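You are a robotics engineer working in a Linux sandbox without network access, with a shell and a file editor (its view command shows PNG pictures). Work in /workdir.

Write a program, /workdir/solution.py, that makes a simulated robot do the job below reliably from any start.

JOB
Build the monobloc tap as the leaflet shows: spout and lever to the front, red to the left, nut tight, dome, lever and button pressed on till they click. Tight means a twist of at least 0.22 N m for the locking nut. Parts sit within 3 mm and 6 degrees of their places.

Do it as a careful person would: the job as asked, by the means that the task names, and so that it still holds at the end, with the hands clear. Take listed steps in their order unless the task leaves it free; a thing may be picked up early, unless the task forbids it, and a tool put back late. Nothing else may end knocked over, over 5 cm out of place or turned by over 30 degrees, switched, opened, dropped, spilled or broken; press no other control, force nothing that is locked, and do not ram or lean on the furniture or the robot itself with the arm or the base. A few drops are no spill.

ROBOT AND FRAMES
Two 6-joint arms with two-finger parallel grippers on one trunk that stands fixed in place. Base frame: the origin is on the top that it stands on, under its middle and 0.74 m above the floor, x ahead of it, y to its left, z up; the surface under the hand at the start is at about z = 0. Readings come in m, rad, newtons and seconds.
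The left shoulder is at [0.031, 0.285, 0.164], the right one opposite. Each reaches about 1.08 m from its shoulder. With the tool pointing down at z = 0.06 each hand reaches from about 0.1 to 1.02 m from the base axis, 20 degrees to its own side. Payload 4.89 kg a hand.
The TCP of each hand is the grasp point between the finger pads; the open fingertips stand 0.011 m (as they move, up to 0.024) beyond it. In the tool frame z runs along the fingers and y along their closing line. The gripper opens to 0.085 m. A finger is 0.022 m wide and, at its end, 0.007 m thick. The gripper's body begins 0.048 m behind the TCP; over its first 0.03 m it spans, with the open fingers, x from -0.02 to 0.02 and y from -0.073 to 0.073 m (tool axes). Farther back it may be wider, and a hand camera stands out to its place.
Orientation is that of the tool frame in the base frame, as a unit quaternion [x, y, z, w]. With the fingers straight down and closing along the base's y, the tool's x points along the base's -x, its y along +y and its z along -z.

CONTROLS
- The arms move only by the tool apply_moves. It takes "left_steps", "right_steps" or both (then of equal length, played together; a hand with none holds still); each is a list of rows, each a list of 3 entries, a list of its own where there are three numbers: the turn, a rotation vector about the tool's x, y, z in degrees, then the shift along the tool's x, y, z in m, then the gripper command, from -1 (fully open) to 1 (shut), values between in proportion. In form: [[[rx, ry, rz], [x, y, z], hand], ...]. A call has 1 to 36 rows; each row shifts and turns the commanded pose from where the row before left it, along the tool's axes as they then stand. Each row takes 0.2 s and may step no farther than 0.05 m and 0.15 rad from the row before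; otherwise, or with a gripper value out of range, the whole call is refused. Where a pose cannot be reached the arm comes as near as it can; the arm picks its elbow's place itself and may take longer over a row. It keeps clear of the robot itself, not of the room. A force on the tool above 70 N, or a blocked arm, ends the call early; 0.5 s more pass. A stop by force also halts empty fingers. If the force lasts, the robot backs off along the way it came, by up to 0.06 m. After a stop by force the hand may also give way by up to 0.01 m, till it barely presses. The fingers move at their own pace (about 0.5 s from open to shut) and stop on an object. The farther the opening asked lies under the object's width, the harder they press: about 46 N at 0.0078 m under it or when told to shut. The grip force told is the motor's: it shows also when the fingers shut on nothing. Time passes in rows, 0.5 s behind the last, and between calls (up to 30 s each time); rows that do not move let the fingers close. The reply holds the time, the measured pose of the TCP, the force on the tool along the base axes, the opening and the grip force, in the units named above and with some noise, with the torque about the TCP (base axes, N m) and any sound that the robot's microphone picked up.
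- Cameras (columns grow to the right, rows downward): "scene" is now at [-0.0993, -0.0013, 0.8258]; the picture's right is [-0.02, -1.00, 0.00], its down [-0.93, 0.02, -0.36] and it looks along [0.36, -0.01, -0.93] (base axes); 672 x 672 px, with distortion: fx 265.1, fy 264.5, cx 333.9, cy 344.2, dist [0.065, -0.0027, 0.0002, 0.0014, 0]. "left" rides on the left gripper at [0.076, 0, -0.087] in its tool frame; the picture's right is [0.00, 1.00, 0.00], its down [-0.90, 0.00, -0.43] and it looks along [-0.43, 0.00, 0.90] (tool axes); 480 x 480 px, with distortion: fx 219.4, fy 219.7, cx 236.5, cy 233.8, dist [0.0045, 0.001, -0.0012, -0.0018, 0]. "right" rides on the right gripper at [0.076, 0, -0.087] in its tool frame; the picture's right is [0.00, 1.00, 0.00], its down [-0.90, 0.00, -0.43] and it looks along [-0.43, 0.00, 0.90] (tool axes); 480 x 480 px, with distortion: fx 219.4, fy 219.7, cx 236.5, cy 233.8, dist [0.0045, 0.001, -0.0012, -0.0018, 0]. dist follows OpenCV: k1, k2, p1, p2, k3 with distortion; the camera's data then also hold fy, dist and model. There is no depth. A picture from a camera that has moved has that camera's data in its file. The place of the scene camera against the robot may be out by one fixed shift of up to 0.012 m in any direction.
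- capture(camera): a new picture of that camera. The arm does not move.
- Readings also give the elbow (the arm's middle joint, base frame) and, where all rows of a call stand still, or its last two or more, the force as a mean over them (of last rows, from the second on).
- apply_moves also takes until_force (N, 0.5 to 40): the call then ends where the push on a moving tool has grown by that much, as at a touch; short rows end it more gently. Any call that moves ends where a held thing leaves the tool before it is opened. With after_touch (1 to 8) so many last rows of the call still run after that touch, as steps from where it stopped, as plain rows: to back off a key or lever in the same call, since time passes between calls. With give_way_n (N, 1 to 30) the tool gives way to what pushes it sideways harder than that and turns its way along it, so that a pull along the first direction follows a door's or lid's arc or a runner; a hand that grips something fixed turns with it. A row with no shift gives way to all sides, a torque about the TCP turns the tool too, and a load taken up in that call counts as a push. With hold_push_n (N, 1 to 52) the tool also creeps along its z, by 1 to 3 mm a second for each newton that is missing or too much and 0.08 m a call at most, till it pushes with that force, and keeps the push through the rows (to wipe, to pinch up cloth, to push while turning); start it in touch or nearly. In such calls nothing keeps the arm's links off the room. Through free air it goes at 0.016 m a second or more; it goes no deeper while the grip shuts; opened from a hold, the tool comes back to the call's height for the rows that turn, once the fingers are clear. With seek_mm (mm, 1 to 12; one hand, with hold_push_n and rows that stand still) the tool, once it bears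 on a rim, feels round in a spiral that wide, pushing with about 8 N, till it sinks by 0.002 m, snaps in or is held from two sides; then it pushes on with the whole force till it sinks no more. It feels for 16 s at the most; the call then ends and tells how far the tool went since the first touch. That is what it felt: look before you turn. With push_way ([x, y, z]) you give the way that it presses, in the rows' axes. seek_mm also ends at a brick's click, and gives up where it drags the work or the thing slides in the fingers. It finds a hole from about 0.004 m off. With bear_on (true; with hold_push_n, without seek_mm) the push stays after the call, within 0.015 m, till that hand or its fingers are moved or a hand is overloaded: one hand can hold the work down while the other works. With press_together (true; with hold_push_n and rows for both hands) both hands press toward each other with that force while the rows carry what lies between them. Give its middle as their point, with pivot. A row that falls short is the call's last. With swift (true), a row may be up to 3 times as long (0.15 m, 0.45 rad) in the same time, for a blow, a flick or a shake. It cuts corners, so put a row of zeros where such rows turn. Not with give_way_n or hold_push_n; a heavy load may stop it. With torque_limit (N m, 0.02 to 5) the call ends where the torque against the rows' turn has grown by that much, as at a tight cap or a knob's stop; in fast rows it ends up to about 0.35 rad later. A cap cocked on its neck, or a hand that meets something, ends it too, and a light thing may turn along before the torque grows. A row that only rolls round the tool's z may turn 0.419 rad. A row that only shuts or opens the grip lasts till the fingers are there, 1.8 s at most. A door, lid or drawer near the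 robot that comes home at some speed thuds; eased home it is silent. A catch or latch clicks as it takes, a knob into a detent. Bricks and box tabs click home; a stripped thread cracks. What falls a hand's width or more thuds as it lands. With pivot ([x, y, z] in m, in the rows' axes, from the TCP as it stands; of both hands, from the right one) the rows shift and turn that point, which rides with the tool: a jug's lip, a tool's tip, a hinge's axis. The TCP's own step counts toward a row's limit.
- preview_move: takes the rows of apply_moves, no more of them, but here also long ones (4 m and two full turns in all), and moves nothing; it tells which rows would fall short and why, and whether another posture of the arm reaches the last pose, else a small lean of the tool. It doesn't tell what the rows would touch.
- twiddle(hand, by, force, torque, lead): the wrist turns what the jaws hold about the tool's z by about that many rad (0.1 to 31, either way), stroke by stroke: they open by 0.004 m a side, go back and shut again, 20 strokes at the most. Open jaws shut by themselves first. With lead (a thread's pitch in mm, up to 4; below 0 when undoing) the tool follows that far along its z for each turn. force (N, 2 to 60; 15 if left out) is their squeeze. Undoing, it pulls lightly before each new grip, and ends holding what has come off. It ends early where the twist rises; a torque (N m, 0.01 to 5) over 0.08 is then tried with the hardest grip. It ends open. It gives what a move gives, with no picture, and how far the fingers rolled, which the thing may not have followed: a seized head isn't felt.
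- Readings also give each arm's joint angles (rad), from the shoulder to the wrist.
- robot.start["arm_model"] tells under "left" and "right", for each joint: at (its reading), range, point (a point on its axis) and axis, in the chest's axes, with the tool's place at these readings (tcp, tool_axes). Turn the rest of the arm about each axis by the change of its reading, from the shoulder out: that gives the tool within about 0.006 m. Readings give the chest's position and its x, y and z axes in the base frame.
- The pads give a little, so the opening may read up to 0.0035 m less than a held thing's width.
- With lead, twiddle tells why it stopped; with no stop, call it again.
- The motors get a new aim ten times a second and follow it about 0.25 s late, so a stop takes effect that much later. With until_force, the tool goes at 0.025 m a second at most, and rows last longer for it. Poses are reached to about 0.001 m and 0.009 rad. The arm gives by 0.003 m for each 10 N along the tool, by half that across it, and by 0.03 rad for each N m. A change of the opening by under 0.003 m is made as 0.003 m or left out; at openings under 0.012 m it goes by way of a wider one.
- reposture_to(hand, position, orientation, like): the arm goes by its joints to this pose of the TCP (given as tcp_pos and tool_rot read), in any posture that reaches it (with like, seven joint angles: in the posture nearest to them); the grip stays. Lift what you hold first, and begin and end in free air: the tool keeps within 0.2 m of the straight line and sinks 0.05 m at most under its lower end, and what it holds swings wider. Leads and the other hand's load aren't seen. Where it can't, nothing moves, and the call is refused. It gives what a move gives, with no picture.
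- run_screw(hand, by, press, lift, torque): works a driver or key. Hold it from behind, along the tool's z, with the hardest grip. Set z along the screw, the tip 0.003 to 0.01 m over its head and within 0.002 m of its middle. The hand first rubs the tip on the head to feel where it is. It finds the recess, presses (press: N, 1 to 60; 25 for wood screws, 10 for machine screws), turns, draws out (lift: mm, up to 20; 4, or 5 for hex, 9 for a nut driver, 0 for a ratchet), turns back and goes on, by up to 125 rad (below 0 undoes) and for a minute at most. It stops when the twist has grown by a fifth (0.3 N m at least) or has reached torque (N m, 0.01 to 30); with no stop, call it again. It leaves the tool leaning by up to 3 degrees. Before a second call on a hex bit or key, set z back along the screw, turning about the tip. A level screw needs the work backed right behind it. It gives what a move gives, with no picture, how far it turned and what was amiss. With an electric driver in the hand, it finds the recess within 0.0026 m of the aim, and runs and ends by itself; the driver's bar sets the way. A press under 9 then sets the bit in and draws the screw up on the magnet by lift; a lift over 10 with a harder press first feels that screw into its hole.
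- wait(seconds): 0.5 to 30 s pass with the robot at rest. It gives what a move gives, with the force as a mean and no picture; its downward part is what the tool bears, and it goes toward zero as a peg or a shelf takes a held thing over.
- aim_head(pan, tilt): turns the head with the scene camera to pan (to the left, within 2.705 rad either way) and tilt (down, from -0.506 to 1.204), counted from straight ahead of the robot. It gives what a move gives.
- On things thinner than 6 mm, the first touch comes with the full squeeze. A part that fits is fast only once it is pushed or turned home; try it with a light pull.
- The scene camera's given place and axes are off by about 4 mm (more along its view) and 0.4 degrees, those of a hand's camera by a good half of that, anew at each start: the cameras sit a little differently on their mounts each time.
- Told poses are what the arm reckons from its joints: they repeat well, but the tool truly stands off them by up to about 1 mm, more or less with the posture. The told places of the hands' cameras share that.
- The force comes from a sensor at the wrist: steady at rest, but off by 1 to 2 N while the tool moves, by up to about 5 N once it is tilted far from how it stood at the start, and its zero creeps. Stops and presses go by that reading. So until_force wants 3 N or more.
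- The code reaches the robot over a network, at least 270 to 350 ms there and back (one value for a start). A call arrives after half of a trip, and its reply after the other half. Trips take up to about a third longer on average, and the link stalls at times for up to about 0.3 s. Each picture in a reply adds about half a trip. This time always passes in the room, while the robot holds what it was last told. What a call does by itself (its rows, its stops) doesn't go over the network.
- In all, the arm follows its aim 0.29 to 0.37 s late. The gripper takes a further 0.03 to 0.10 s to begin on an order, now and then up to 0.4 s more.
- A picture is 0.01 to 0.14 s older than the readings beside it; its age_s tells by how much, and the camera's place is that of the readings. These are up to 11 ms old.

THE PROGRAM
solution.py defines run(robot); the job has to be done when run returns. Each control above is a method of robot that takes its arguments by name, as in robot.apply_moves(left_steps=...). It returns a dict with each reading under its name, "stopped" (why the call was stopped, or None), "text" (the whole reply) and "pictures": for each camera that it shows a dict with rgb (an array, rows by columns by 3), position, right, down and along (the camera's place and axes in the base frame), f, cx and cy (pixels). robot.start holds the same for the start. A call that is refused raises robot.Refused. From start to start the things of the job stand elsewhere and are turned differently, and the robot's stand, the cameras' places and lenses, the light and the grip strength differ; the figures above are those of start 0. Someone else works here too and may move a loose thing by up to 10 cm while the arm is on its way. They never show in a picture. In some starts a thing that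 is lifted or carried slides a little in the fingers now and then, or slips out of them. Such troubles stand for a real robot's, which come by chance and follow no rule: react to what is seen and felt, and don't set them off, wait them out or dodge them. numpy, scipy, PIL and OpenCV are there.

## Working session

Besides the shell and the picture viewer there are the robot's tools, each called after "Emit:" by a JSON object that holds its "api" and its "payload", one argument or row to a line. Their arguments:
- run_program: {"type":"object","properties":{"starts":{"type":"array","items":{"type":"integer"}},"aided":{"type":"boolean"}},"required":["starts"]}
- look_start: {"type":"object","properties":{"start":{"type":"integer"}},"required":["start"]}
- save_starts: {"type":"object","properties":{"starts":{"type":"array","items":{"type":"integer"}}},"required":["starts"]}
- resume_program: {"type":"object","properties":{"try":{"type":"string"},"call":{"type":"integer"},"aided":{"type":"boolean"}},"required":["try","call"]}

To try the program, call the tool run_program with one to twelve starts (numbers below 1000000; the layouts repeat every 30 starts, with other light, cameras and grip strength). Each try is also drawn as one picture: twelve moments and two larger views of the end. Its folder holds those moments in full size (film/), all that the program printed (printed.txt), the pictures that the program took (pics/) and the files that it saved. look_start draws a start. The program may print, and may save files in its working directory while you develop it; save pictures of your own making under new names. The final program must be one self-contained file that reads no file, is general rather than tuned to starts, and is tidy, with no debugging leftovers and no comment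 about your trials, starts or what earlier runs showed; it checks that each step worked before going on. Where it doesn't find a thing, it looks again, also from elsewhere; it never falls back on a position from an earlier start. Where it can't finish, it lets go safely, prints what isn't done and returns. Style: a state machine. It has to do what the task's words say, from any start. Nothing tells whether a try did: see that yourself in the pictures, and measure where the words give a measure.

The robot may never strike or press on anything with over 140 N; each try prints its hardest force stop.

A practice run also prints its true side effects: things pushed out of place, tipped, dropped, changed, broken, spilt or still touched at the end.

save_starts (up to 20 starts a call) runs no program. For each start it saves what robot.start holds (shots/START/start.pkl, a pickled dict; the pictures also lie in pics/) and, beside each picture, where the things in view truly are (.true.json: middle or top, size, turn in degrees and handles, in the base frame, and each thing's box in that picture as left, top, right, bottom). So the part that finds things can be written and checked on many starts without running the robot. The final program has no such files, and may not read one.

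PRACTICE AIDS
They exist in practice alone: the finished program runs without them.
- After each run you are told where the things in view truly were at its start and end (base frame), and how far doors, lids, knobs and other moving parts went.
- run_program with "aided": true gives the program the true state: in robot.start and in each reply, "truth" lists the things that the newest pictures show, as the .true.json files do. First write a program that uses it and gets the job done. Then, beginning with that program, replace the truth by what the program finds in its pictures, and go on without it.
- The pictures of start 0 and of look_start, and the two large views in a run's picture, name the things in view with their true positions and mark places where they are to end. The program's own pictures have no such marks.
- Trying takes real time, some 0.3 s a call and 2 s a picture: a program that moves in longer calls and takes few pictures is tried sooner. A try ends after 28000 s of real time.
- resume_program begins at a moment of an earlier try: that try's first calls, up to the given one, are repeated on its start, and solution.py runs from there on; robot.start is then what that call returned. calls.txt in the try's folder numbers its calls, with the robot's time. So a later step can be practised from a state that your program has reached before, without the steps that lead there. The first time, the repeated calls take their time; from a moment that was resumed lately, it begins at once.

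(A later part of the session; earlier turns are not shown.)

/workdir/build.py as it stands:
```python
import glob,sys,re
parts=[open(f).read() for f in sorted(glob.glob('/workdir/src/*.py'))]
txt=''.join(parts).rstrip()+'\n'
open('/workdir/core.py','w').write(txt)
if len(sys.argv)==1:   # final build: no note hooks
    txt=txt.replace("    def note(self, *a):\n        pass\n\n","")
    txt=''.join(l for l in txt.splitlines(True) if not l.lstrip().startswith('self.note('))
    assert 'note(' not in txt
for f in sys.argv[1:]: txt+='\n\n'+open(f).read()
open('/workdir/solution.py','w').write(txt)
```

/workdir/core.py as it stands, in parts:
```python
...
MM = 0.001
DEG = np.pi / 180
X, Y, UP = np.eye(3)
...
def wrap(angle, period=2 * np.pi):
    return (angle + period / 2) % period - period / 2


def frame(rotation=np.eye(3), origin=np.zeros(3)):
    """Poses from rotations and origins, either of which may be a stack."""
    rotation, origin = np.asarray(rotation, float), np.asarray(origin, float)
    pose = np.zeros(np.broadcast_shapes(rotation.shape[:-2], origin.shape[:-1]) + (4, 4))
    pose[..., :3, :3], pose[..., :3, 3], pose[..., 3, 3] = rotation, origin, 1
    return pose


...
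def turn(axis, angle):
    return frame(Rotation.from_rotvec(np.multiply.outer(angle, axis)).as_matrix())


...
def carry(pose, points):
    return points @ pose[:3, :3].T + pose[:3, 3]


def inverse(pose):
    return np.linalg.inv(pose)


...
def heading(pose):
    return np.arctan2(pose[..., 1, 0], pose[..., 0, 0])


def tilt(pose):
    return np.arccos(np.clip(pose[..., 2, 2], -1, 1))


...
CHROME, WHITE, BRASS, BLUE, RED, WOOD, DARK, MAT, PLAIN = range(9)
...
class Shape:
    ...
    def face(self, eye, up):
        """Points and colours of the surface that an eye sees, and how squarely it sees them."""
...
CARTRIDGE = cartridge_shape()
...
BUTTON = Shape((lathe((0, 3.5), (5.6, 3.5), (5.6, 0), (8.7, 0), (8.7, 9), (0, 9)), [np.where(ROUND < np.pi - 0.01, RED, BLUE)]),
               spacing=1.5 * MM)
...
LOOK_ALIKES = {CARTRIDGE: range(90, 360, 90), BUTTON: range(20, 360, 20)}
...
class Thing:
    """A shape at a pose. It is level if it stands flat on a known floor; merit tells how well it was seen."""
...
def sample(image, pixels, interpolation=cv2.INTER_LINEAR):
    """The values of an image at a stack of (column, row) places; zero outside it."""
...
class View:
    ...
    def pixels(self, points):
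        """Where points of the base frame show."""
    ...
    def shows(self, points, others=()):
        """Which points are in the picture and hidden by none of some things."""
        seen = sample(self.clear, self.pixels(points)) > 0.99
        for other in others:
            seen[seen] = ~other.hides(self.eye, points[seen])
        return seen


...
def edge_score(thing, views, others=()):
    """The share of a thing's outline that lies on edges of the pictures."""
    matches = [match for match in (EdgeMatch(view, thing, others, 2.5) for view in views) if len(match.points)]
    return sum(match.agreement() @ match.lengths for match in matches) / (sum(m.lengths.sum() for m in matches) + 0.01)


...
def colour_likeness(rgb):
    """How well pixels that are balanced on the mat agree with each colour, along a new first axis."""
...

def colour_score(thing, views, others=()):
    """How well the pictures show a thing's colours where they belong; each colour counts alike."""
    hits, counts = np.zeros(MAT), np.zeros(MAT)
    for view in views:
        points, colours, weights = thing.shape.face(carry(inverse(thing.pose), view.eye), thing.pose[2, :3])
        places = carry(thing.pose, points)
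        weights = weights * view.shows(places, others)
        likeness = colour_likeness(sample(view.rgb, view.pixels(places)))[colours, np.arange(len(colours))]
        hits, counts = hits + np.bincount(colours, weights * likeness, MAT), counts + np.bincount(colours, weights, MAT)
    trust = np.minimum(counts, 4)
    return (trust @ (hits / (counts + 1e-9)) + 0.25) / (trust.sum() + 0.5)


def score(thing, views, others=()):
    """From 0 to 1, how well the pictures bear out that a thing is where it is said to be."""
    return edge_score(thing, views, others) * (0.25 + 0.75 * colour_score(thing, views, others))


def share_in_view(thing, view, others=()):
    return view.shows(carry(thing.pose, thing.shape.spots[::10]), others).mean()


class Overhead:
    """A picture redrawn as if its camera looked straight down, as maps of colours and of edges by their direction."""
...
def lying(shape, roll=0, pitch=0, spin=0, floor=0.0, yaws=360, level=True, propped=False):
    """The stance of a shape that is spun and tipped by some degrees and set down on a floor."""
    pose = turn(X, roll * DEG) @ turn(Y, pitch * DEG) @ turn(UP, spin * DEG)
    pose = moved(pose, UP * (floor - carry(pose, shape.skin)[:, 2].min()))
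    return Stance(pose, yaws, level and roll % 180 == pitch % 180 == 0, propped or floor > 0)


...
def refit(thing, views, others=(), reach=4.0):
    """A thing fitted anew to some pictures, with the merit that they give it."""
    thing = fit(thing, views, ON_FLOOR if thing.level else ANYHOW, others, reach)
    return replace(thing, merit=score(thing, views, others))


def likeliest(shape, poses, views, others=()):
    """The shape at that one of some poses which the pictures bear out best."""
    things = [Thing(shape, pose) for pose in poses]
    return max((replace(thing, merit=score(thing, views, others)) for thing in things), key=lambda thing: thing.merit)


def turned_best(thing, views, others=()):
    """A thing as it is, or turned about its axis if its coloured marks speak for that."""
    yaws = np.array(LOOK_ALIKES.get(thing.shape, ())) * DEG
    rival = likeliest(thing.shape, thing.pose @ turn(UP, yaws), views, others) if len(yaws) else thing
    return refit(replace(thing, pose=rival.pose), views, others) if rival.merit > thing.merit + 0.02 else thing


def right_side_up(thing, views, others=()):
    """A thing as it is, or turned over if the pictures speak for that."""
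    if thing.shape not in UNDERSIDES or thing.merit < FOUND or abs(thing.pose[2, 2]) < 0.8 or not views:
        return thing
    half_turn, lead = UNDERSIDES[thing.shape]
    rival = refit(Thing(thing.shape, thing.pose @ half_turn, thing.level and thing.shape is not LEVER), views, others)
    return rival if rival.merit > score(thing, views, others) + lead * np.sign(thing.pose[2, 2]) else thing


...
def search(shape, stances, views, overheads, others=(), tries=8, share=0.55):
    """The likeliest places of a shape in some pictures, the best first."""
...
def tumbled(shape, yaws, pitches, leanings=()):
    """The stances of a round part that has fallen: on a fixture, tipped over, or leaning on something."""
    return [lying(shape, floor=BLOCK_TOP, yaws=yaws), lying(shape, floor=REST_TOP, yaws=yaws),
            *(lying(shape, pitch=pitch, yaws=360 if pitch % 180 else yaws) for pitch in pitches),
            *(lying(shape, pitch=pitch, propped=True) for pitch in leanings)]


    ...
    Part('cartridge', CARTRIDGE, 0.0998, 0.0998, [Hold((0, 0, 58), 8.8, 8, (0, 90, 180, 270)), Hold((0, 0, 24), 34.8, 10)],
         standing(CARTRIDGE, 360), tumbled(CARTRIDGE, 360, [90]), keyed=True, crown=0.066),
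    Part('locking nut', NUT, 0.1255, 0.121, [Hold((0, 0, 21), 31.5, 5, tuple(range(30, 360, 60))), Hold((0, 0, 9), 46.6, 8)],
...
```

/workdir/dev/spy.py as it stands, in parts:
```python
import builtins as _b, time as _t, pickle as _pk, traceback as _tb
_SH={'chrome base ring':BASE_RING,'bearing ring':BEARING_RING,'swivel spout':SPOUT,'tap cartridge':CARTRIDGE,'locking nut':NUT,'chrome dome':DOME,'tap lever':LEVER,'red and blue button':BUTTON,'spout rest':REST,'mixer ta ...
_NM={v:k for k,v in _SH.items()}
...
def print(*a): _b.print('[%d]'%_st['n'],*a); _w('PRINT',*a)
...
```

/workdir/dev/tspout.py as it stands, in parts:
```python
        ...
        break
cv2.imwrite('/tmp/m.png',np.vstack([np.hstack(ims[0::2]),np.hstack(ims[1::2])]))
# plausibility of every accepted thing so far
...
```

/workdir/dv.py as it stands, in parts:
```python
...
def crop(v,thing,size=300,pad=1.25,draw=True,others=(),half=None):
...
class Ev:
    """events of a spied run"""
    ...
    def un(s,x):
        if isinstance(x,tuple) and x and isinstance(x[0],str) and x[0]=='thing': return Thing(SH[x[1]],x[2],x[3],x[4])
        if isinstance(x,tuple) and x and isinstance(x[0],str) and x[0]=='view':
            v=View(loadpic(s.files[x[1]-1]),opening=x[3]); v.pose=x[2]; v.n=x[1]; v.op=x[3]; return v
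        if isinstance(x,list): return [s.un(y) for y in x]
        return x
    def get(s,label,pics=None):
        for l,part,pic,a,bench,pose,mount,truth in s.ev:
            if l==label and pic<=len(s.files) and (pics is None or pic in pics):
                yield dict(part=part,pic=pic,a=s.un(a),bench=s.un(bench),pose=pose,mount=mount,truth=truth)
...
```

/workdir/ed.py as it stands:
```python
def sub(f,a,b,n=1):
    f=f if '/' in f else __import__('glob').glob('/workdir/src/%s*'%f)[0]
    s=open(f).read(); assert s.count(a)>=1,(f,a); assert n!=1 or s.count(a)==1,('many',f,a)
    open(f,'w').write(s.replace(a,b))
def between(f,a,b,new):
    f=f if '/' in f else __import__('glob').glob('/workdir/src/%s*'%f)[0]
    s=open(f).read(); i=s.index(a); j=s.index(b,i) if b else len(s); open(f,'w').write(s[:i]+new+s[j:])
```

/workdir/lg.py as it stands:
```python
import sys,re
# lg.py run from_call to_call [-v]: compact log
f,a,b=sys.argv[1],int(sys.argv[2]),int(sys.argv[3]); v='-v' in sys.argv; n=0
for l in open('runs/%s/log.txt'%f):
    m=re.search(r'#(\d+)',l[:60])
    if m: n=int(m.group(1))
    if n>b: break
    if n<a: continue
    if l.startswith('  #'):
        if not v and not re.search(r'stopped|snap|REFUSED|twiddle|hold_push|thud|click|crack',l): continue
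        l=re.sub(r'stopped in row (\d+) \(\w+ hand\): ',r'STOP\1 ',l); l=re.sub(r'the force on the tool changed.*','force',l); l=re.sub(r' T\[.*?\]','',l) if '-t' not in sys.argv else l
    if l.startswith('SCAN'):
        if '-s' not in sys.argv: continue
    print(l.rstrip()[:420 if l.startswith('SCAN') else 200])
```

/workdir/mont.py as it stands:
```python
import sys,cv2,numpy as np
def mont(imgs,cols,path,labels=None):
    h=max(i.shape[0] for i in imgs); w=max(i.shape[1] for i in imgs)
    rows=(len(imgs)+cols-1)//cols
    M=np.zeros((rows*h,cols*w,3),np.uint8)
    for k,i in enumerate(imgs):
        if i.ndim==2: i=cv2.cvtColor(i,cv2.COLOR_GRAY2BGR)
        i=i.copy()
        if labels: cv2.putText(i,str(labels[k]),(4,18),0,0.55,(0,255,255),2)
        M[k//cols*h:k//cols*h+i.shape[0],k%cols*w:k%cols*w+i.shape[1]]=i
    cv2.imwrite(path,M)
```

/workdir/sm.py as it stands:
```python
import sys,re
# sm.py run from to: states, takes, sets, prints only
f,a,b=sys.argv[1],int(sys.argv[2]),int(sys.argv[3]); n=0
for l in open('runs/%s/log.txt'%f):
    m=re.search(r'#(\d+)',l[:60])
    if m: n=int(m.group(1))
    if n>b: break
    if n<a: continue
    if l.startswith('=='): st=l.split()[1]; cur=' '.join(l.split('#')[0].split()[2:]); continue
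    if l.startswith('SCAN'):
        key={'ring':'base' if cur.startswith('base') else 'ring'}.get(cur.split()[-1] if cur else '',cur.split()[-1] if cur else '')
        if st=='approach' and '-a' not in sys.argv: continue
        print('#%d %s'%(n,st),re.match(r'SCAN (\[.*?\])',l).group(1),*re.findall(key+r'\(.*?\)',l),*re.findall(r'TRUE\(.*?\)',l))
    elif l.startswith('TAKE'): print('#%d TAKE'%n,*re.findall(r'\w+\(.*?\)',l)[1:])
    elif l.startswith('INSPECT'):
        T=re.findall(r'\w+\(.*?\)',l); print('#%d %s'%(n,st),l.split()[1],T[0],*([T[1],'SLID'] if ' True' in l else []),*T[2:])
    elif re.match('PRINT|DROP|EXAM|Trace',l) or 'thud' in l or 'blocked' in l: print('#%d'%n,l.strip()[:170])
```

```bash
cd /workdir && sed -i 's/^f,a,b=sys.argv\[1\],int(sys.argv\[2\]),int(sys.argv\[3\]); n=0/f,a,b=sys.argv[1],int(sys.argv[2]),int(sys.argv[3]); n=0; st=cur=""/' sm.py && ./py sm.py 025_start26 205 300 -a | cut -c1-220 | head -50; ./py lg.py 025_start26 262 280 -v | cut -c1-260 | head -40
```

```text
#205  [pic61] (447.9 90.1 4.1 y-0.6 t0.0 m0.69) (319.1 206.4 13.1 y-5.8 t0.0 m0.69) (437.3 -441.7 17.6 y144.4 t0.0 m0.63) (199.5 -340.9 4.5 y71.4 t0.0 m0.54) (173.2 76.9 32.7 y157.5 t0.1 m0.51) (351.2 392.0 17.4 y-13.9 t
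#207 TAKE ring(448.5 89.9 4.0 y-0.8 t0.0 m0.46) TRUE(330 -85 52 y-176 t0) TRUE(448 90 4 y-72 t0)
#211 bring pic63 ring(329.4 -84.7 154.6 y-5.3 t0.1 m0.00) TRUE(330 -85 52 y-176 t0) TRUE(329 -84 155 y-76 t0)
#218 EXAMINE pic64 ring(330.8 -83.8 110.3 y-5.2 t0.1 m0.50) 0.1063 TRUE(330 -85 52 y-176 t0) TRUE(330 -85 110 y-76 t1)
#220 approach [pic65] cartridge(173.2 76.5 32.7 y158.1 t0.2 m0.49) TRUE(173 76 33 y158 t0)
#223 TAKE cartridge(172.6 76.4 32.7 y156.6 t0.2 m0.32) TRUE(173 76 33 y158 t0)
#230 PRINT cartridge: it slipped out of the fingers
#232 locate [pic67] cartridge(291.1 29.6 17.2 y164.8 t87.6 m0.38 L) TRUE(292 29 18 y178 t90)
#236 locate [pic68 pic69] cartridge(291.7 29.3 18.0 y140.7 t88.4 m0.46 L) TRUE(292 29 18 y178 t90)
#238 approach [pic70] cartridge(294.7 29.1 17.3 y88.3 t92.7 m0.47 L) TRUE(292 29 18 y178 t90)
#240 approach [pic71] cartridge(294.6 29.5 17.4 y87.7 t92.6 m0.47 L) TRUE(292 29 18 y178 t90)
#245 TAKE cartridge(294.0 29.5 18.3 y85.4 t90.3 m0.34 L) TRUE(292 29 18 y178 t90)
#252 set_down pic73 cartridge(250.3 89.8 52.7 y150.1 t0.2 m0.00) cartridge(249.8 89.1 53.7 y150.2 t4.2 m0.35) SLID TRUE(248 89 51 y-122 t7)
#254 set_down pic74 cartridge(249.7 90.2 52.9 y150.2 t0.1 m0.00) TRUE(249 90 50 y-122 t3)
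#258 set_down [pic75] cartridge(248.0 89.8 33.0 y-119.6 t0.0 m0.31) TRUE(249 90 33 y-121 t0)
#260 locate [pic76] cartridge(248.7 90.1 33.0 y-117.0 t0.1 m0.56) TRUE(249 90 33 y-121 t0)
#264 locate [pic77 pic78] cartridge(249.2 90.7 32.8 y-120.8 t0.1 m0.43) TRUE(249 90 33 y-121 t0)
#266 approach [pic79] cartridge(249.0 90.5 32.9 y147.6 t0.1 m0.43) TRUE(249 90 33 y-121 t0)
#268 approach [pic80] cartridge(248.9 90.8 32.8 y-121.9 t0.1 m0.50) TRUE(249 90 33 y-121 t0)
#270 approach [pic81] cartridge(248.8 90.8 32.9 y146.7 t0.1 m0.43) TRUE(249 90 33 y-121 t0)
#272 approach [pic82] cartridge(248.7 90.8 32.8 y-122.1 t0.2 m0.50) TRUE(249 90 33 y-121 t0)
#274 approach [pic83] cartridge(248.7 90.6 32.8 y145.6 t0.2 m0.44) TRUE(249 90 33 y-121 t0)
#276 approach [pic84] cartridge(248.9 90.6 32.8 y-122.4 t0.2 m0.49) TRUE(249 90 33 y-121 t0)
#278 approach [pic85] cartridge(248.9 90.7 32.8 y146.9 t0.2 m0.42) TRUE(249 90 33 y-121 t0)
#280 approach [pic86] cartridge(249.0 90.7 32.8 y-122.1 t0.2 m0.50) TRUE(249 90 33 y-121 t0)
#282 approach [pic87] cartridge(248.8 90.8 32.9 y147.2 t0.2 m0.43) TRUE(249 90 33 y-121 t0)
#284 approach [pic88] cartridge(249.1 90.7 32.9 y-122.4 t0.3 m0.50) TRUE(249 90 33 y-121 t0)
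#286 approach [pic89] cartridge(248.7 90.8 32.9 y146.0 t0.2 m0.44) TRUE(249 90 33 y-121 t0)
#288 approach [pic90] cartridge(249.2 90.6 32.9 y-122.4 t0.3 m0.53) TRUE(249 90 33 y-121 t0)
#290 approach [pic91] cartridge(248.9 90.5 32.9 y147.9 t0.3 m0.44) TRUE(249 90 33 y-121 t0)
#292 approach [pic92] cartridge(249.0 90.7 32.9 y-121.7 t0.3 m0.50) TRUE(249 90 33 y-121 t0)
#294 approach [pic93] cartridge(248.8 90.4 32.9 y147.9 t0.3 m0.44) TRUE(249 90 33 y-121 t0)
#296 approach [pic94] cartridge(248.9 90.7 32.9 y-122.3 t0.3 m0.51) TRUE(249 90 33 y-121 t0)
#298 approach [pic95] cartridge(248.8 90.5 32.9 y146.4 t0.3 m0.43) TRUE(249 90 33 y-121 t0)
#300 approach [pic96] cartridge(248.8 90.7 32.9 y-121.9 t0.3 m0.51) TRUE(249 90 33 y-121 t0)
  #262 t615  l2  -> 218.7 91.3 172.1 F[-0.1, -0.6, -0.2] w85.0
  #264 t617  l4  -> 357.3 89.8 176.2 F[-0.1, -1.1, -0.2] w85.0
== approach cartridge #265 cpu105
  #266 t624  l17  -> 248.3 90.7 184.8 F[0.0, -0.4, -0.3] w23.0
== approach cartridge #267 cpu105
  #268 t631  l24  -> 248.5 90.6 184.3 F[0.0, -0.3, 0.2] w23.0
== approach cartridge #269 cpu105
  #270 t637  l25  -> 248.4 90.5 184.8 F[-0.2, -0.8, -0.2] w23.0
== approach cartridge #271 cpu106
  #272 t644  l24  -> 248.3 90.4 184.3 F[-0.2, -0.1, 0.2] w23.0
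== approach cartridge #273 cpu106
  #274 t650  l25  -> 248.3 91.0 184.7 F[-0.8, -0.2, -0.1] w23.0
== approach cartridge #275 cpu106
  #276 t656  l24  -> 248.2 91.0 184.0 F[-0.4, -0.6, -0.1] w23.0
== approach cartridge #277 cpu106
  #278 t663  l24  -> 248.1 91.0 184.2 F[-0.5, -0.3, 0.0] w23.0
== approach cartridge #279 cpu107
  #280 t669  l25  -> 248.0 90.9 184.3 F[-0.6, -0.5, -0.2] w23.0
```

```bash
cd /workdir && cat dv.py | head -70; ls runs/025_start26/pics | head -5; ls runs/025_start26/pics | wc -l
```

```text
import json,glob,os,pickle,time,sys
from core import *
from mont import mont
exec(open("/workdir/dev/collect.py").read().split("def look_pose")[0])
def loadpic(f):
    f=f.replace('.png',''); d=json.load(open(f+'.json')); d['rgb']=cv2.imread(f+'.png')[...,::-1]; return d
def loadrun(run):
    """list of (label, cam, picture dict, width)"""
    fs=[f for f in sorted(glob.glob(run+'/pics/*.png')) if '/000_' not in f]
    src=run+'/log.txt' if os.path.exists(run+'/log.txt') else run+'/printed.txt'
    L=[l.split() for l in open(src) if l.startswith('PIC')]
    assert len(fs)==len(L),(len(fs),len(L))
    return [(l[1],l[2],loadpic(f),float(l[3]) if l[2]!='scene' else None) for f,l in zip(fs,L)]
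def crop(v,thing,size=300,pad=1.25,draw=True,others=(),half=None):
    c=v.pixels(thing.middle); h=half or pad*thing.shape.radius/np.linalg.norm(thing.middle-v.eye)*v.focus[0]; k=size/2/h
    M=np.array([[k,0,size/2-k*c[0]],[0,k,size/2-k*c[1]]])
    im=cv2.warpAffine(np.clip(v.rgb*(0.6+0.4*v.clear[...,None])*1.15,0,255)[...,::-1].astype(np.uint8),M,(size,size),flags=cv2.INTER_CUBIC)
    if draw:
        p,_,_=v.outline(thing,others)
        if len(p):
            for q in v.pixels(carry(thing.pose,p))@M[:,:2].T+M[:,2]: cv2.circle(im,(int(q[0]*16),int(q[1]*16)),14,(255,0,255),-1,cv2.LINE_AA,4)
    return im
FLAT=np.array([0.01,0.01,0,0,0,0.1]); MOUNT=np.array([2*MM]*3+[0.25*DEG]*3)
def calib(run,block=None):
    block=block or BLOCK
    P=loadrun(run); tap=np.array([float(x) for x in [l for l in open(run+'/log.txt' if os.path.exists(run+'/log.txt') else run+'/printed.txt') if l.startswith('TAP')][0][4:].strip('[] \n').split()]); out={}
    for cam in('left','right'):
        V=[View(p,opening=w) for l,c,p,w in P if l=='block' and c==cam]
        b=Thing(block,frame(origin=tap))
        b=max([fit(Thing(block,moved(b.pose,[dx,dy,0])),V,FLAT,reach=10) for dx in(-.008,.008) for dy in (-.008,.008)],key=lambda t:edge_score(t,V))
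        b=fit(b,V,FLAT,reach=5,mount_leeway=MOUNT); b=fit(b,V,FLAT,reach=2,mount_leeway=MOUNT)
        out[cam]=(inverse(V[0].told)@V[0].pose,b,V)
    return P,out
def closeups(D,name):
    """(run, truth, [views])"""
    for run,d in D.items():
        for t in d['things']:
            if t['name']!=name: continue
            V=[View(p,d['mount'][c],w) for l,c,p,w in d['P'] if l==name.replace(' ','_')]
            c=np.array(t['centre']); V=[v for v in V if np.linalg.norm(v.pixels(c)-[240,180])<80]
            if V: yield run,t,V
def objs(d):
    out=[('block',Thing(BLOCK,d['block']))]+[(k,Thing(SH[k],p)) for k,p in d['objs'][1:]]
    return out+[(t['name'],Thing(SH[t['name']],tpose(t))) for t in d['things'] if t['name'] in('leaflet','mixer tap carton')]
def views(d,pred=lambda l:True):
    return [(l,View(p,d['mount'].get(c,np.eye(4)),w)) for l,c,p,w in d['P'] if pred(l)]
SH['block']=BLOCK
class Ev:
    """events of a spied run"""
    def __init__(s,run):
        s.run='/workdir/runs/'+run; s.ev=pickle.load(open(s.run+'/events.pkl','rb'))
        s.files=sorted([f for f in glob.glob(s.run+'/pics/*.png') if '/000_' not in f],key=lambda f:int(os.path.basename(f).split('_')[0]))
    def un(s,x):
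        if isinstance(x,tuple) and x and isinstance(x[0],str) and x[0]=='thing': return Thing(SH[x[1]],x[2],x[3],x[4])
        if isinstance(x,tuple) and x and isinstance(x[0],str) and x[0]=='view':
            v=View(loadpic(s.files[x[1]-1]),opening=x[3]); v.pose=x[2]; v.n=x[1]; v.op=x[3]; return v
        if isinstance(x,list): return [s.un(y) for y in x]
        return x
    def get(s,label,pics=None):
        for l,part,pic,a,bench,pose,mount,truth in s.ev:
            if l==label and pic<=len(s.files) and (pics is None or pic in pics):
                yield dict(part=part,pic=pic,a=s.un(a),bench=s.un(bench),pose=pose,mount=mount,truth=truth)
def trues(e,shape): return [t for t in e['truth'] if SH.get(t['name']) is shape]
def takeview(E_,e,op):
    if len(e['a'])>2: return e['a'][2]
    p=loadpic(E_.files[e['pic']-1]); v=View(p,e['mount'],op); v.n=e['pic']; return v
def truething(e,shape,near,like=None):
    t=min(trues(e,shape),key=lambda t:np.linalg.norm(np.array(t['centre'])-near),default=None); return t
class FakeRobot:
    def __init__(s,st): s.start=st
000_left.json
000_left.png
000_right.json
000_right.png
000_scene.json
282
```

```bash
cd /workdir && cat > /tmp/c1.py <<'EOF'
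from dv import *
E=Ev('025_start26'); ims=[]
for e in E.get('scan',pics=(75,76,78,79,80)):
    vs=e['a'][0]; v=vs[-1]
    t=[x for x in e['bench'] if x.shape is CARTRIDGE][0]
    others=[x for x in e['bench'] if x is not t]
    base=Thing(CARTRIDGE,frame(turn(UP,-121*DEG)[:3,:3],t.pose[:3,3]))
    out=[]
    for k in range(4):
        c=refit(Thing(CARTRIDGE,base.pose@turn(UP,k*90*DEG)),[v],others)
        out.append('%4.0f: m%.2f e%.2f c%.2f'%(heading(c.pose)/DEG,c.merit,edge_score(c,[v],others),colour_score(c,[v],others)))
    print(v.n,' | '.join(out))
    ims+= [crop(v,base,280,draw=False),crop(v,base,280)]
cv2.imwrite('/tmp/m.png',np.vstack([np.hstack(ims[0::2]),np.hstack(ims[1::2])]))
EOF
./py /tmp/c1.py
```

```text
75 -119: m0.31 e0.49 c0.51 |  -29: m0.27 e0.48 c0.41 |   62: m0.30 e0.55 c0.41 |  152: m0.27 e0.48 c0.42
76 -120: m0.56 e0.68 c0.78 |  -31: m0.42 e0.65 c0.54 |   61: m0.41 e0.64 c0.52 |  151: m0.42 e0.65 c0.53
78 -122: m0.39 e0.53 c0.65 |  -35: m0.33 e0.56 c0.45 |   56: m0.32 e0.55 c0.44 |  145: m0.31 e0.52 c0.45
79 -121: m0.38 e0.52 c0.65 |  -32: m0.32 e0.52 c0.48 |   59: m0.34 e0.54 c0.49 |  148: m0.43 e0.54 c0.75
80 -122: m0.49 e0.57 c0.82 |  -33: m0.46 e0.56 c0.76 |   58: m0.34 e0.54 c0.52 |  148: m0.34 e0.53 c0.51
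```

View /tmp/m.png

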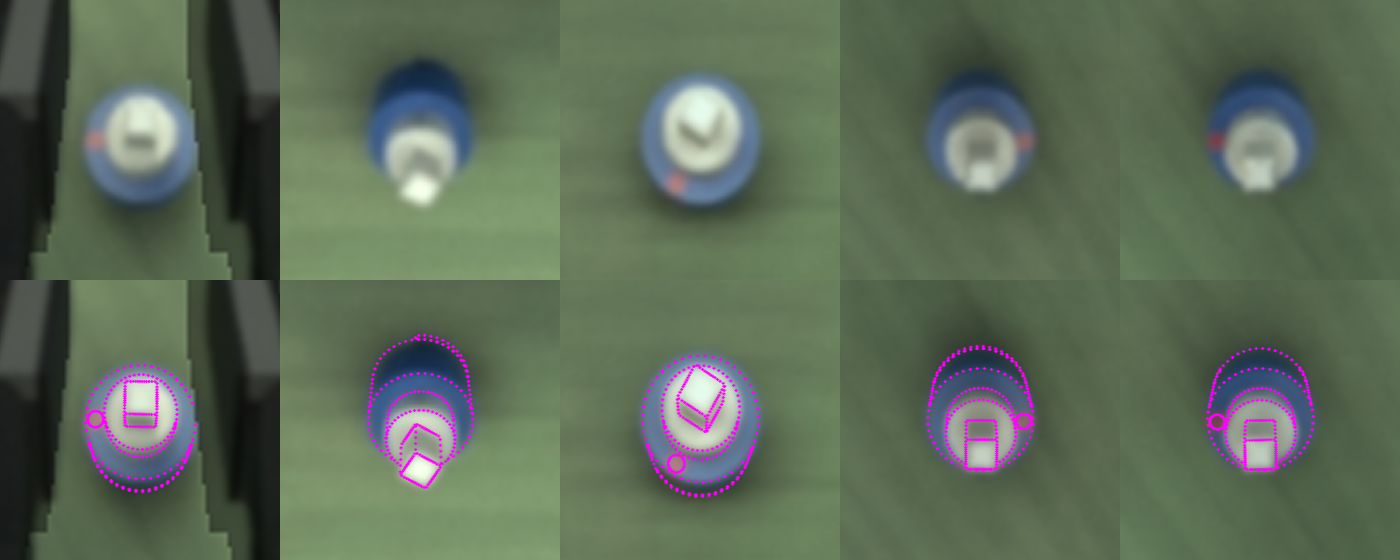

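```bash
cd /workdir && cat > /tmp/c2.py <<'EOF'
from dv import *
def painted(thing, views, others=()):
    found=[]
    for view in views:
        points, colours, weights = thing.shape.face(carry(inverse(thing.pose), view.eye), thing.pose[2, :3])
        places = carry(thing.pose, points)
        found.append((sample(view.rgb, view.pixels(places)), colours, weights * view.shows(places, others)))
    return [np.concatenate(p) for p in zip(*found)]
def redness(thing, views, others=(),k=2):
    rgb,colours,weights=painted(thing,views,others)
    warm=np.log((rgb[:,0]+8)/(rgb[:,1]+8))
    m=np.bincount(colours,weights*warm,MAT)/(np.bincount(colours,weights,MAT)+k)
    return m[RED]-m[BLUE],m[RED]
rows=[]
for run in sorted(glob.glob('runs/02[0-5]_*')):
    if not os.path.exists(run+'/events.pkl') or run.startswith('runs/023'): continue
    E=Ev(os.path.basename(run)); n=0; last=None
    for l,part,pic,a,bench,pose,mount,truth in E.ev:
        if l not in('scan','examine') or pic>len(E.files): continue
        T=[t for t in truth if t['name']=='tap cartridge']
        if not T or T[0].get('tilt',0)>3: continue
        B=E.un(bench); c=np.array(T[0]['centre'])
        if l=='examine':
            if part!='cartridge': continue
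            t=E.un(a[1]); V=[E.un(a[0])]
        else:
            t=[x for x in B if x.shape is CARTRIDGE and np.linalg.norm(x.middle-c)<.006 and c[2]<.1]
            if not t: continue
            t=t[0]; V=None
        if V is None:
            V=[E.un(x) for x in a[0] if np.linalg.norm(x[2][:3,3]-c)<.4]
        others=[x for x in B if x is not t and x.shape is not CARTRIDGE]
        yaw=(T[0]['yaw']+90)*DEG
        k=np.round(wrap(yaw-heading(t.pose))/(np.pi/2))
        base=Thing(CARTRIDGE,t.pose@turn(UP,k*np.pi/2))
        if abs(wrap(heading(base.pose)-yaw))>12*DEG: continue
        for v in V:
            if share_in_view(base,v,others)<.55: continue
            if run.endswith('025_start26') and pic>84: continue
            H=[Thing(CARTRIDGE,base.pose@turn(UP,j*np.pi/2)) for j in range(4)]
            s=[score(h,[v],others) for h in H]; r=[redness(h,[v],others) for h in H]
            rows.append((run,v.n,np.linalg.norm(v.eye-c),s,[x[0] for x in r],[x[1] for x in r]))
pickle.dump(rows,open('/tmp/rows.pkl','wb'))
for name,i in(('score',3),('red-blue',4),('red',5)):
    m=np.array([r[i][0]-max(r[i][1:]) for r in rows]); d=np.array([r[2] for r in rows])
    for lo,hi in((0,.2),(.2,.3),(.3,.4)):
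        k=(d>lo)&(d<=hi); print(name,lo,hi,k.sum(),'wrong',(m[k]<0).sum(),np.round(np.sort(m[k])[:8],2),'median %.2f'%np.median(m[k]))
EOF
./py /tmp/c2.py
```

```text
score 0 0.2 20 wrong 0 [0.02 0.02 0.02 0.03 0.03 0.03 0.04 0.04] median 0.04
score 0.2 0.3 114 wrong 13 [-0.12 -0.1  -0.1  -0.07 -0.06 -0.05 -0.05 -0.04] median 0.05
score 0.3 0.4 77 wrong 16 [-0.14 -0.12 -0.09 -0.08 -0.07 -0.06 -0.04 -0.04] median 0.05
red-blue 0 0.2 20 wrong 0 [0.15 0.54 0.55 0.6  0.62 0.63 0.64 0.64] median 0.67
red-blue 0.2 0.3 114 wrong 2 [-0.01 -0.01  0.08  0.09  0.1   0.12  0.13  0.13] median 0.42
red-blue 0.3 0.4 77 wrong 2 [-0.03 -0.01  0.    0.04  0.06  0.07  0.09  0.1 ] median 0.29
red 0 0.2 20 wrong 0 [0.15 0.52 0.53 0.58 0.6  0.61 0.62 0.62] median 0.64
red 0.2 0.3 114 wrong 0 [0.   0.   0.08 0.09 0.09 0.12 0.13 0.14] median 0.41
red 0.3 0.4 77 wrong 0 [0.   0.   0.   0.   0.06 0.07 0.08 0.09] median 0.29
```

```bash
cd /workdir && cat > /tmp/c3.py <<'EOF'
from dv import *
E=Ev('025_start9'); V=[]
for e in E.get('scan',pics=(80,82,85,90)):
    V+=e['a'][0]; B=[x for x in e['bench'] if x.shape is not CARTRIDGE]
V=V[:5]
st=lying(CARTRIDGE,pitch=46)
found=search(CARTRIDGE,[st],V,[Overhead(v) for v in V[:3]],B)
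t=found[0]; print([ (round(x.merit,2),np.round(x.middle/MM),round(tilt(x.pose)/DEG),round(heading(x.pose)/DEG),np.round(x.pose[2,:3],2)) for x in found[:3]])
cv2.imwrite('/tmp/m.png',np.vstack([np.hstack([crop(v,t,280,draw=False) for v in V]),np.hstack([crop(v,t,280) for v in V])]))
EOF
./py /tmp/c3.py
```

```text
[(np.float64(0.56), array([267., -58.,  31.]), 45, -168, array([-0.02, -0.7 ,  0.71])), (np.float64(0.56), array([267., -58.,  31.]), 45, -168, array([-0.02, -0.7 ,  0.71])), (np.float64(0.21), array([262., -59.,  29.]), 50, 174, array([-0.02, -0.77,  0.64]))]
```

View /tmp/m.png

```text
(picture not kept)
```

```bash
cd /workdir && cp core.py /tmp/core_old.py && cat > /tmp/e2.py <<'EOF'
from ed import *
between('35','def colour_score(','def score(','''def painted(thing, views, others=()):
    """What some pictures show on a thing's surface: pixel values, the colours that belong there, and their weights."""
    found = [(np.zeros((0, 3)), np.zeros(0, int), np.zeros(0))]
    for view in views:
        points, colours, weights = thing.shape.face(carry(inverse(thing.pose), view.eye), thing.pose[2, :3])
        places = carry(thing.pose, points)
        found.append((sample(view.rgb, view.pixels(places)), colours, weights * view.shows(places, others)))
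    return [np.concatenate(column) for column in zip(*found)]


def colour_score(thing, views, others=()):
    """How well the pictures show a thing's colours where they belong; each colour counts alike."""
    rgb, colours, weights = painted(thing, views, others)
    likeness = colour_likeness(rgb)[colours, np.arange(len(colours))]
    hits, counts = np.bincount(colours, weights * likeness, MAT), np.bincount(colours, weights, MAT)
    trust = np.minimum(counts, 4)
    return (trust @ (hits / (counts + 1e-9)) + 0.25) / (trust.sum() + 0.5)


def redness(thing, views, others=()):
    """How red the pictures are on a thing's red mark: below zero on blue, and zero if the mark is hidden."""
    rgb, colours, weights = painted(thing, views, others)
    weights = weights * (colours == RED)
    return weights @ np.log((rgb[:, 0] + 8) / (rgb[:, 1] + 8)) / (weights.sum() + 2)


''')
between('35','def turned_best(','def right_side_up(','''def turned_best(thing, views, others=()):
    """A thing as it is, or turned about its axis if its red mark speaks for that."""
    if thing.shape not in LOOK_ALIKES:
        return thing
    rivals = [replace(thing, pose=pose) for pose in thing.pose @ turn(UP, np.array(LOOK_ALIKES[thing.shape]) * DEG)]
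    worths = [redness(rival, views, others) for rival in rivals]
    if max(worths) < redness(thing, views, others) + 0.04:
        return thing
    return refit(rivals[np.argmax(worths)], views, others)


''')
sub('40',"tumbled(CARTRIDGE, 360, [90])","tumbled(CARTRIDGE, 360, [45, 90])")
EOF
PYTHONPATH=/workdir:$PYTHONPATH python3 /tmp/e2.py; cat ed.py; python3 build.py; sed -n '/^def painted/,/^def share_in/p;/^def turned_best/,/^def right_side/p' core.py
```

```text
def sub(f,a,b,n=1):
    f=f if '/' in f else __import__('glob').glob('/workdir/src/%s*'%f)[0]
    s=open(f).read(); assert s.count(a)>=1,(f,a); assert n!=1 or s.count(a)==1,('many',f,a)
    open(f,'w').write(s.replace(a,b))
def between(f,a,b,new):
    f=f if '/' in f else __import__('glob').glob('/workdir/src/%s*'%f)[0]
    s=open(f).read(); i=s.index(a); j=s.index(b,i) if b else len(s); open(f,'w').write(s[:i]+new+s[j:])
def painted(thing, views, others=()):
    """What some pictures show on a thing's surface: pixel values, the colours that belong there, and their weights."""
    found = [(np.zeros((0, 3)), np.zeros(0, int), np.zeros(0))]
    for view in views:
        points, colours, weights = thing.shape.face(carry(inverse(thing.pose), view.eye), thing.pose[2, :3])
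        places = carry(thing.pose, points)
        found.append((sample(view.rgb, view.pixels(places)), colours, weights * view.shows(places, others)))
    return [np.concatenate(column) for column in zip(*found)]


def colour_score(thing, views, others=()):
    """How well the pictures show a thing's colours where they belong; each colour counts alike."""
    rgb, colours, weights = painted(thing, views, others)
    likeness = colour_likeness(rgb)[colours, np.arange(len(colours))]
    hits, counts = np.bincount(colours, weights * likeness, MAT), np.bincount(colours, weights, MAT)
    trust = np.minimum(counts, 4)
    return (trust @ (hits / (counts + 1e-9)) + 0.25) / (trust.sum() + 0.5)


def redness(thing, views, others=()):
    """How red the pictures are on a thing's red mark: below zero on blue, and zero if the mark is hidden."""
    rgb, colours, weights = painted(thing, views, others)
    weights = weights * (colours == RED)
    return weights @ np.log((rgb[:, 0] + 8) / (rgb[:, 1] + 8)) / (weights.sum() + 2)


def score(thing, views, others=()):
    """From 0 to 1, how well the pictures bear out that a thing is where it is said to be."""
    return edge_score(thing, views, others) * (0.25 + 0.75 * colour_score(thing, views, others))


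def share_in_view(thing, view, others=()):
def turned_best(thing, views, others=()):
    """A thing as it is, or turned about its axis if its red mark speaks for that."""
    if thing.shape not in LOOK_ALIKES:
        return thing
    rivals = [replace(thing, pose=pose) for pose in thing.pose @ turn(UP, np.array(LOOK_ALIKES[thing.shape]) * DEG)]
    worths = [redness(rival, views, others) for rival in rivals]
    if max(worths) < redness(thing, views, others) + 0.04:
        return thing
    return refit(rivals[np.argmax(worths)], views, others)


def right_side_up(thing, views, others=()):
```

```bash
cd /workdir && cat > /tmp/c4.py <<'EOF'
from dv import *
def old_best(thing, views, others=()):
    yaws = np.array(LOOK_ALIKES.get(thing.shape, ())) * DEG
    rival = likeliest(thing.shape, thing.pose @ turn(UP, yaws), views, others) if len(yaws) else thing
    return refit(replace(thing, pose=rival.pose), views, others) if rival.merit > thing.merit + 0.02 else thing
rng=np.random.default_rng(0); rows=[]
for run in sorted(glob.glob('runs/02[0-5]_*')):
    if not os.path.exists(run+'/events.pkl') or run.startswith('runs/023'): continue
    E=Ev(os.path.basename(run))
    for l,part,pic,a,bench,pose,mount,truth in E.ev:
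        if l not in('scan','examine') or pic>len(E.files): continue
        T=[t for t in truth if t['name']=='red and blue button']
        if not T or T[0].get('tilt',0)>3: continue
        B=E.un(bench); c=np.array(T[0]['centre'])
        if l=='examine':
            if part!='button': continue
            t=E.un(a[1]); V=[E.un(a[0])]
        else:
            t=[x for x in B if x.shape is BUTTON and np.linalg.norm(x.middle-c)<.005 and c[2]<.1 and tilt(x.pose)<.1]
            if not t: continue
            t=t[0]; V=[E.un(x) for x in a[0] if np.linalg.norm(x[2][:3,3]-c)<.4]
        others=[x for x in B if x is not t and x.shape is not BUTTON]
        yaw=(T[0]['yaw']+90)*DEG
        for v in V:
            if share_in_view(t,v,others)<.55: continue
            for off in (rng.normal()*2,rng.uniform(-180,180),rng.uniform(-30,30)):
                s=refit(Thing(BUTTON,t.pose@turn(UP,yaw+off*DEG-heading(t.pose))),[v],others)
                rows.append((np.linalg.norm(v.eye-c),abs(off)>8,*[abs(wrap(heading(f(s,[v],others).pose)-yaw))/DEG for f in (old_best,turned_best)]))
R=np.array(rows)
for lo,hi in((0,.2),(.2,.3),(.3,.4)):
  for far in(0,1):
    k=(R[:,0]>lo)&(R[:,0]<=hi)&(R[:,1]==far)
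    print(lo,hi,far,k.sum(),*['%s med %.1f p90 %.1f max %.1f |'%(n,*np.percentile(R[k,i],[50,90,100])) for n,i in(('old',2),('new',3))])
EOF
./py /tmp/c4.py
```

```text
0 0.2 0 17 old med 0.6 p90 1.8 max 2.5 | new med 0.6 p90 1.8 max 2.5 |
0 0.2 1 28 old med 1.6 p90 4.0 max 5.5 | new med 2.8 p90 4.9 max 24.7 |
0.2 0.3 0 260 old med 0.7 p90 2.1 max 3.9 | new med 0.7 p90 2.1 max 3.9 |
0.2 0.3 1 331 old med 2.4 p90 7.2 max 14.9 | new med 3.1 p90 9.7 max 25.4 |
0.3 0.4 0 152 old med 1.3 p90 3.9 max 20.5 | new med 1.3 p90 3.9 max 57.1 |
0.3 0.4 1 175 old med 3.4 p90 11.6 max 171.5 | new med 5.6 p90 20.1 max 65.5 |
```

```bash
cd /workdir && cat > /tmp/c5.py <<'EOF'
from dv import *
def old_best(thing, views, others=()):
    yaws = np.array(LOOK_ALIKES.get(thing.shape, ())) * DEG
    rival = likeliest(thing.shape, thing.pose @ turn(UP, yaws), views, others) if len(yaws) else thing
    return refit(replace(thing, pose=rival.pose), views, others) if rival.merit > thing.merit + 0.02 else thing
def contrast(thing,views,others=()):
    rgb,colours,weights=painted(thing,views,others)
    m=np.bincount(colours,weights*np.log((rgb[:,0]+8)/(rgb[:,1]+8)),MAT)/(np.bincount(colours,weights,MAT)+2)
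    return m[RED]-m[BLUE]
def mk(step,hyst):
    def f(thing,views,others=()):
        rivals=[replace(thing,pose=p) for p in thing.pose@turn(UP,np.arange(step,360,step)*DEG)]
        w=[contrast(r,views,others) for r in rivals]
        return thing if max(w)<contrast(thing,views,others)+hyst else refit(rivals[np.argmax(w)],views,others)
    return f
F=[('old',old_best),('c20',mk(20,.03)),('c10',mk(10,.03)),('c10+refit',lambda t,v,o:refit(mk(10,.03)(t,v,o),v,o))]
rng=np.random.default_rng(0); rows=[]
for run in sorted(glob.glob('runs/02[0-5]_*')):
    if not os.path.exists(run+'/events.pkl') or run.startswith('runs/023'): continue
    E=Ev(os.path.basename(run))
    for l,part,pic,a,bench,pose,mount,truth in E.ev:
        if l not in('scan','examine','take') or pic>len(E.files): continue
        T=[t for t in truth if t['name']=='red and blue button']
        if not T or T[0].get('tilt',0)>3: continue
        B=E.un(bench); c=np.array(T[0]['centre'])
        if l=='examine':
            if part!='button': continue
            t=E.un(a[1]); V=[E.un(a[0])]
        elif l=='take':
            if part!='button' or len(a)<3: continue
            t=E.un(a[1]); V=[E.un(a[2])]
            if tilt(t.pose)>.1: continue
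        else:
            if rng.random()<.6: continue
            t=[x for x in B if x.shape is BUTTON and np.linalg.norm(x.middle-c)<.005 and c[2]<.1 and tilt(x.pose)<.1]
            if not t: continue
            t=t[0]; V=[E.un(x) for x in a[0] if np.linalg.norm(x[2][:3,3]-c)<.4]
        others=[x for x in B if x is not t and x.shape is not BUTTON]
        yaw=(T[0]['yaw']+90)*DEG
        for v in V:
            if share_in_view(t,v,others)<.55: continue
            for kind,off in enumerate((rng.normal()*2,rng.choice([-7,7]),rng.uniform(-30,30),rng.uniform(-180,180))):
                s=refit(Thing(BUTTON,t.pose@turn(UP,yaw+off*DEG-heading(t.pose))),[v],others)
                rows.append((np.linalg.norm(v.eye-c) if l!='take' else .01,kind,*[abs(wrap(heading(f(s,[v],others).pose)-yaw))/DEG for n,f in F]))
R=np.array(rows)
for lo,hi in((0,.02),(.02,.2),(.2,.3),(.3,.4)):
  for far in range(4):
    k=(R[:,0]>lo)&(R[:,0]<=hi)&(R[:,1]==far)
    print(lo,hi,far,k.sum(),*['%s %.1f %.1f %.1f |'%(n,*np.percentile(R[k,i+2],[50,90,100])) for i,(n,f) in enumerate(F)])
EOF
./py /tmp/c5.py
```

```text
0 0.02 0 19 old 0.6 1.1 2.9 | c20 0.6 1.1 2.9 | c10 0.6 1.1 2.9 | c10+refit 0.6 1.3 2.3 |
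0 0.02 1 19 old 1.2 2.3 3.4 | c20 1.2 2.3 3.4 | c10 1.2 2.3 3.4 | c10+refit 0.6 1.5 2.5 |
0 0.02 2 19 old 1.8 3.5 10.1 | c20 1.8 3.5 10.1 | c10 0.9 2.9 4.6 | c10+refit 0.8 1.5 2.4 |
0 0.02 3 19 old 1.3 2.6 3.9 | c20 1.3 3.2 5.4 | c10 0.6 2.1 3.9 | c10+refit 0.6 1.2 2.4 |
0.02 0.2 0 15 old 0.3 0.7 1.7 | c20 0.3 0.7 1.7 | c10 0.3 0.7 1.7 | c10+refit 0.3 0.6 2.1 |
0.02 0.2 1 15 old 1.2 1.6 1.7 | c20 1.2 1.6 1.7 | c10 1.2 1.6 1.7 | c10+refit 0.2 0.5 1.9 |
0.02 0.2 2 15 old 1.4 3.3 4.8 | c20 1.7 4.5 5.3 | c10 1.7 3.3 4.8 | c10+refit 0.4 1.3 1.4 |
0.02 0.2 3 15 old 1.2 2.1 2.6 | c20 1.7 2.4 4.6 | c10 0.5 1.8 1.9 | c10+refit 0.3 1.0 1.8 |
0.2 0.3 0 96 old 0.7 1.5 3.1 | c20 0.7 1.6 16.6 | c10 0.7 1.6 7.4 | c10+refit 0.7 1.6 5.3 |
0.2 0.3 1 96 old 2.4 3.8 5.1 | c20 2.4 3.8 5.1 | c10 2.4 3.8 5.1 | c10+refit 0.9 2.4 3.8 |
0.2 0.3 2 96 old 3.3 7.9 11.8 | c20 3.4 8.1 14.9 | c10 3.0 7.9 14.9 | c10+refit 1.1 4.3 8.0 |
0.2 0.3 3 96 old 1.8 4.4 10.5 | c20 1.9 4.6 10.5 | c10 1.0 3.1 10.5 | c10+refit 0.7 2.1 6.2 |
0.3 0.4 0 42 old 0.9 2.9 17.9 | c20 0.9 2.8 4.2 | c10 0.9 2.8 4.2 | c10+refit 1.4 3.7 4.1 |
0.3 0.4 1 42 old 3.8 6.5 13.6 | c20 3.8 6.3 7.0 | c10 3.8 6.3 7.0 | c10+refit 2.0 5.9 7.1 |
0.3 0.4 2 42 old 4.0 10.9 20.1 | c20 3.9 10.0 20.1 | c10 3.5 10.0 20.1 | c10+refit 2.7 5.7 20.0 |
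0.3 0.4 3 42 old 3.3 7.4 172.5 | c20 3.0 7.4 107.6 | c10 1.4 5.1 107.6 | c10+refit 1.6 4.5 106.3 |
```

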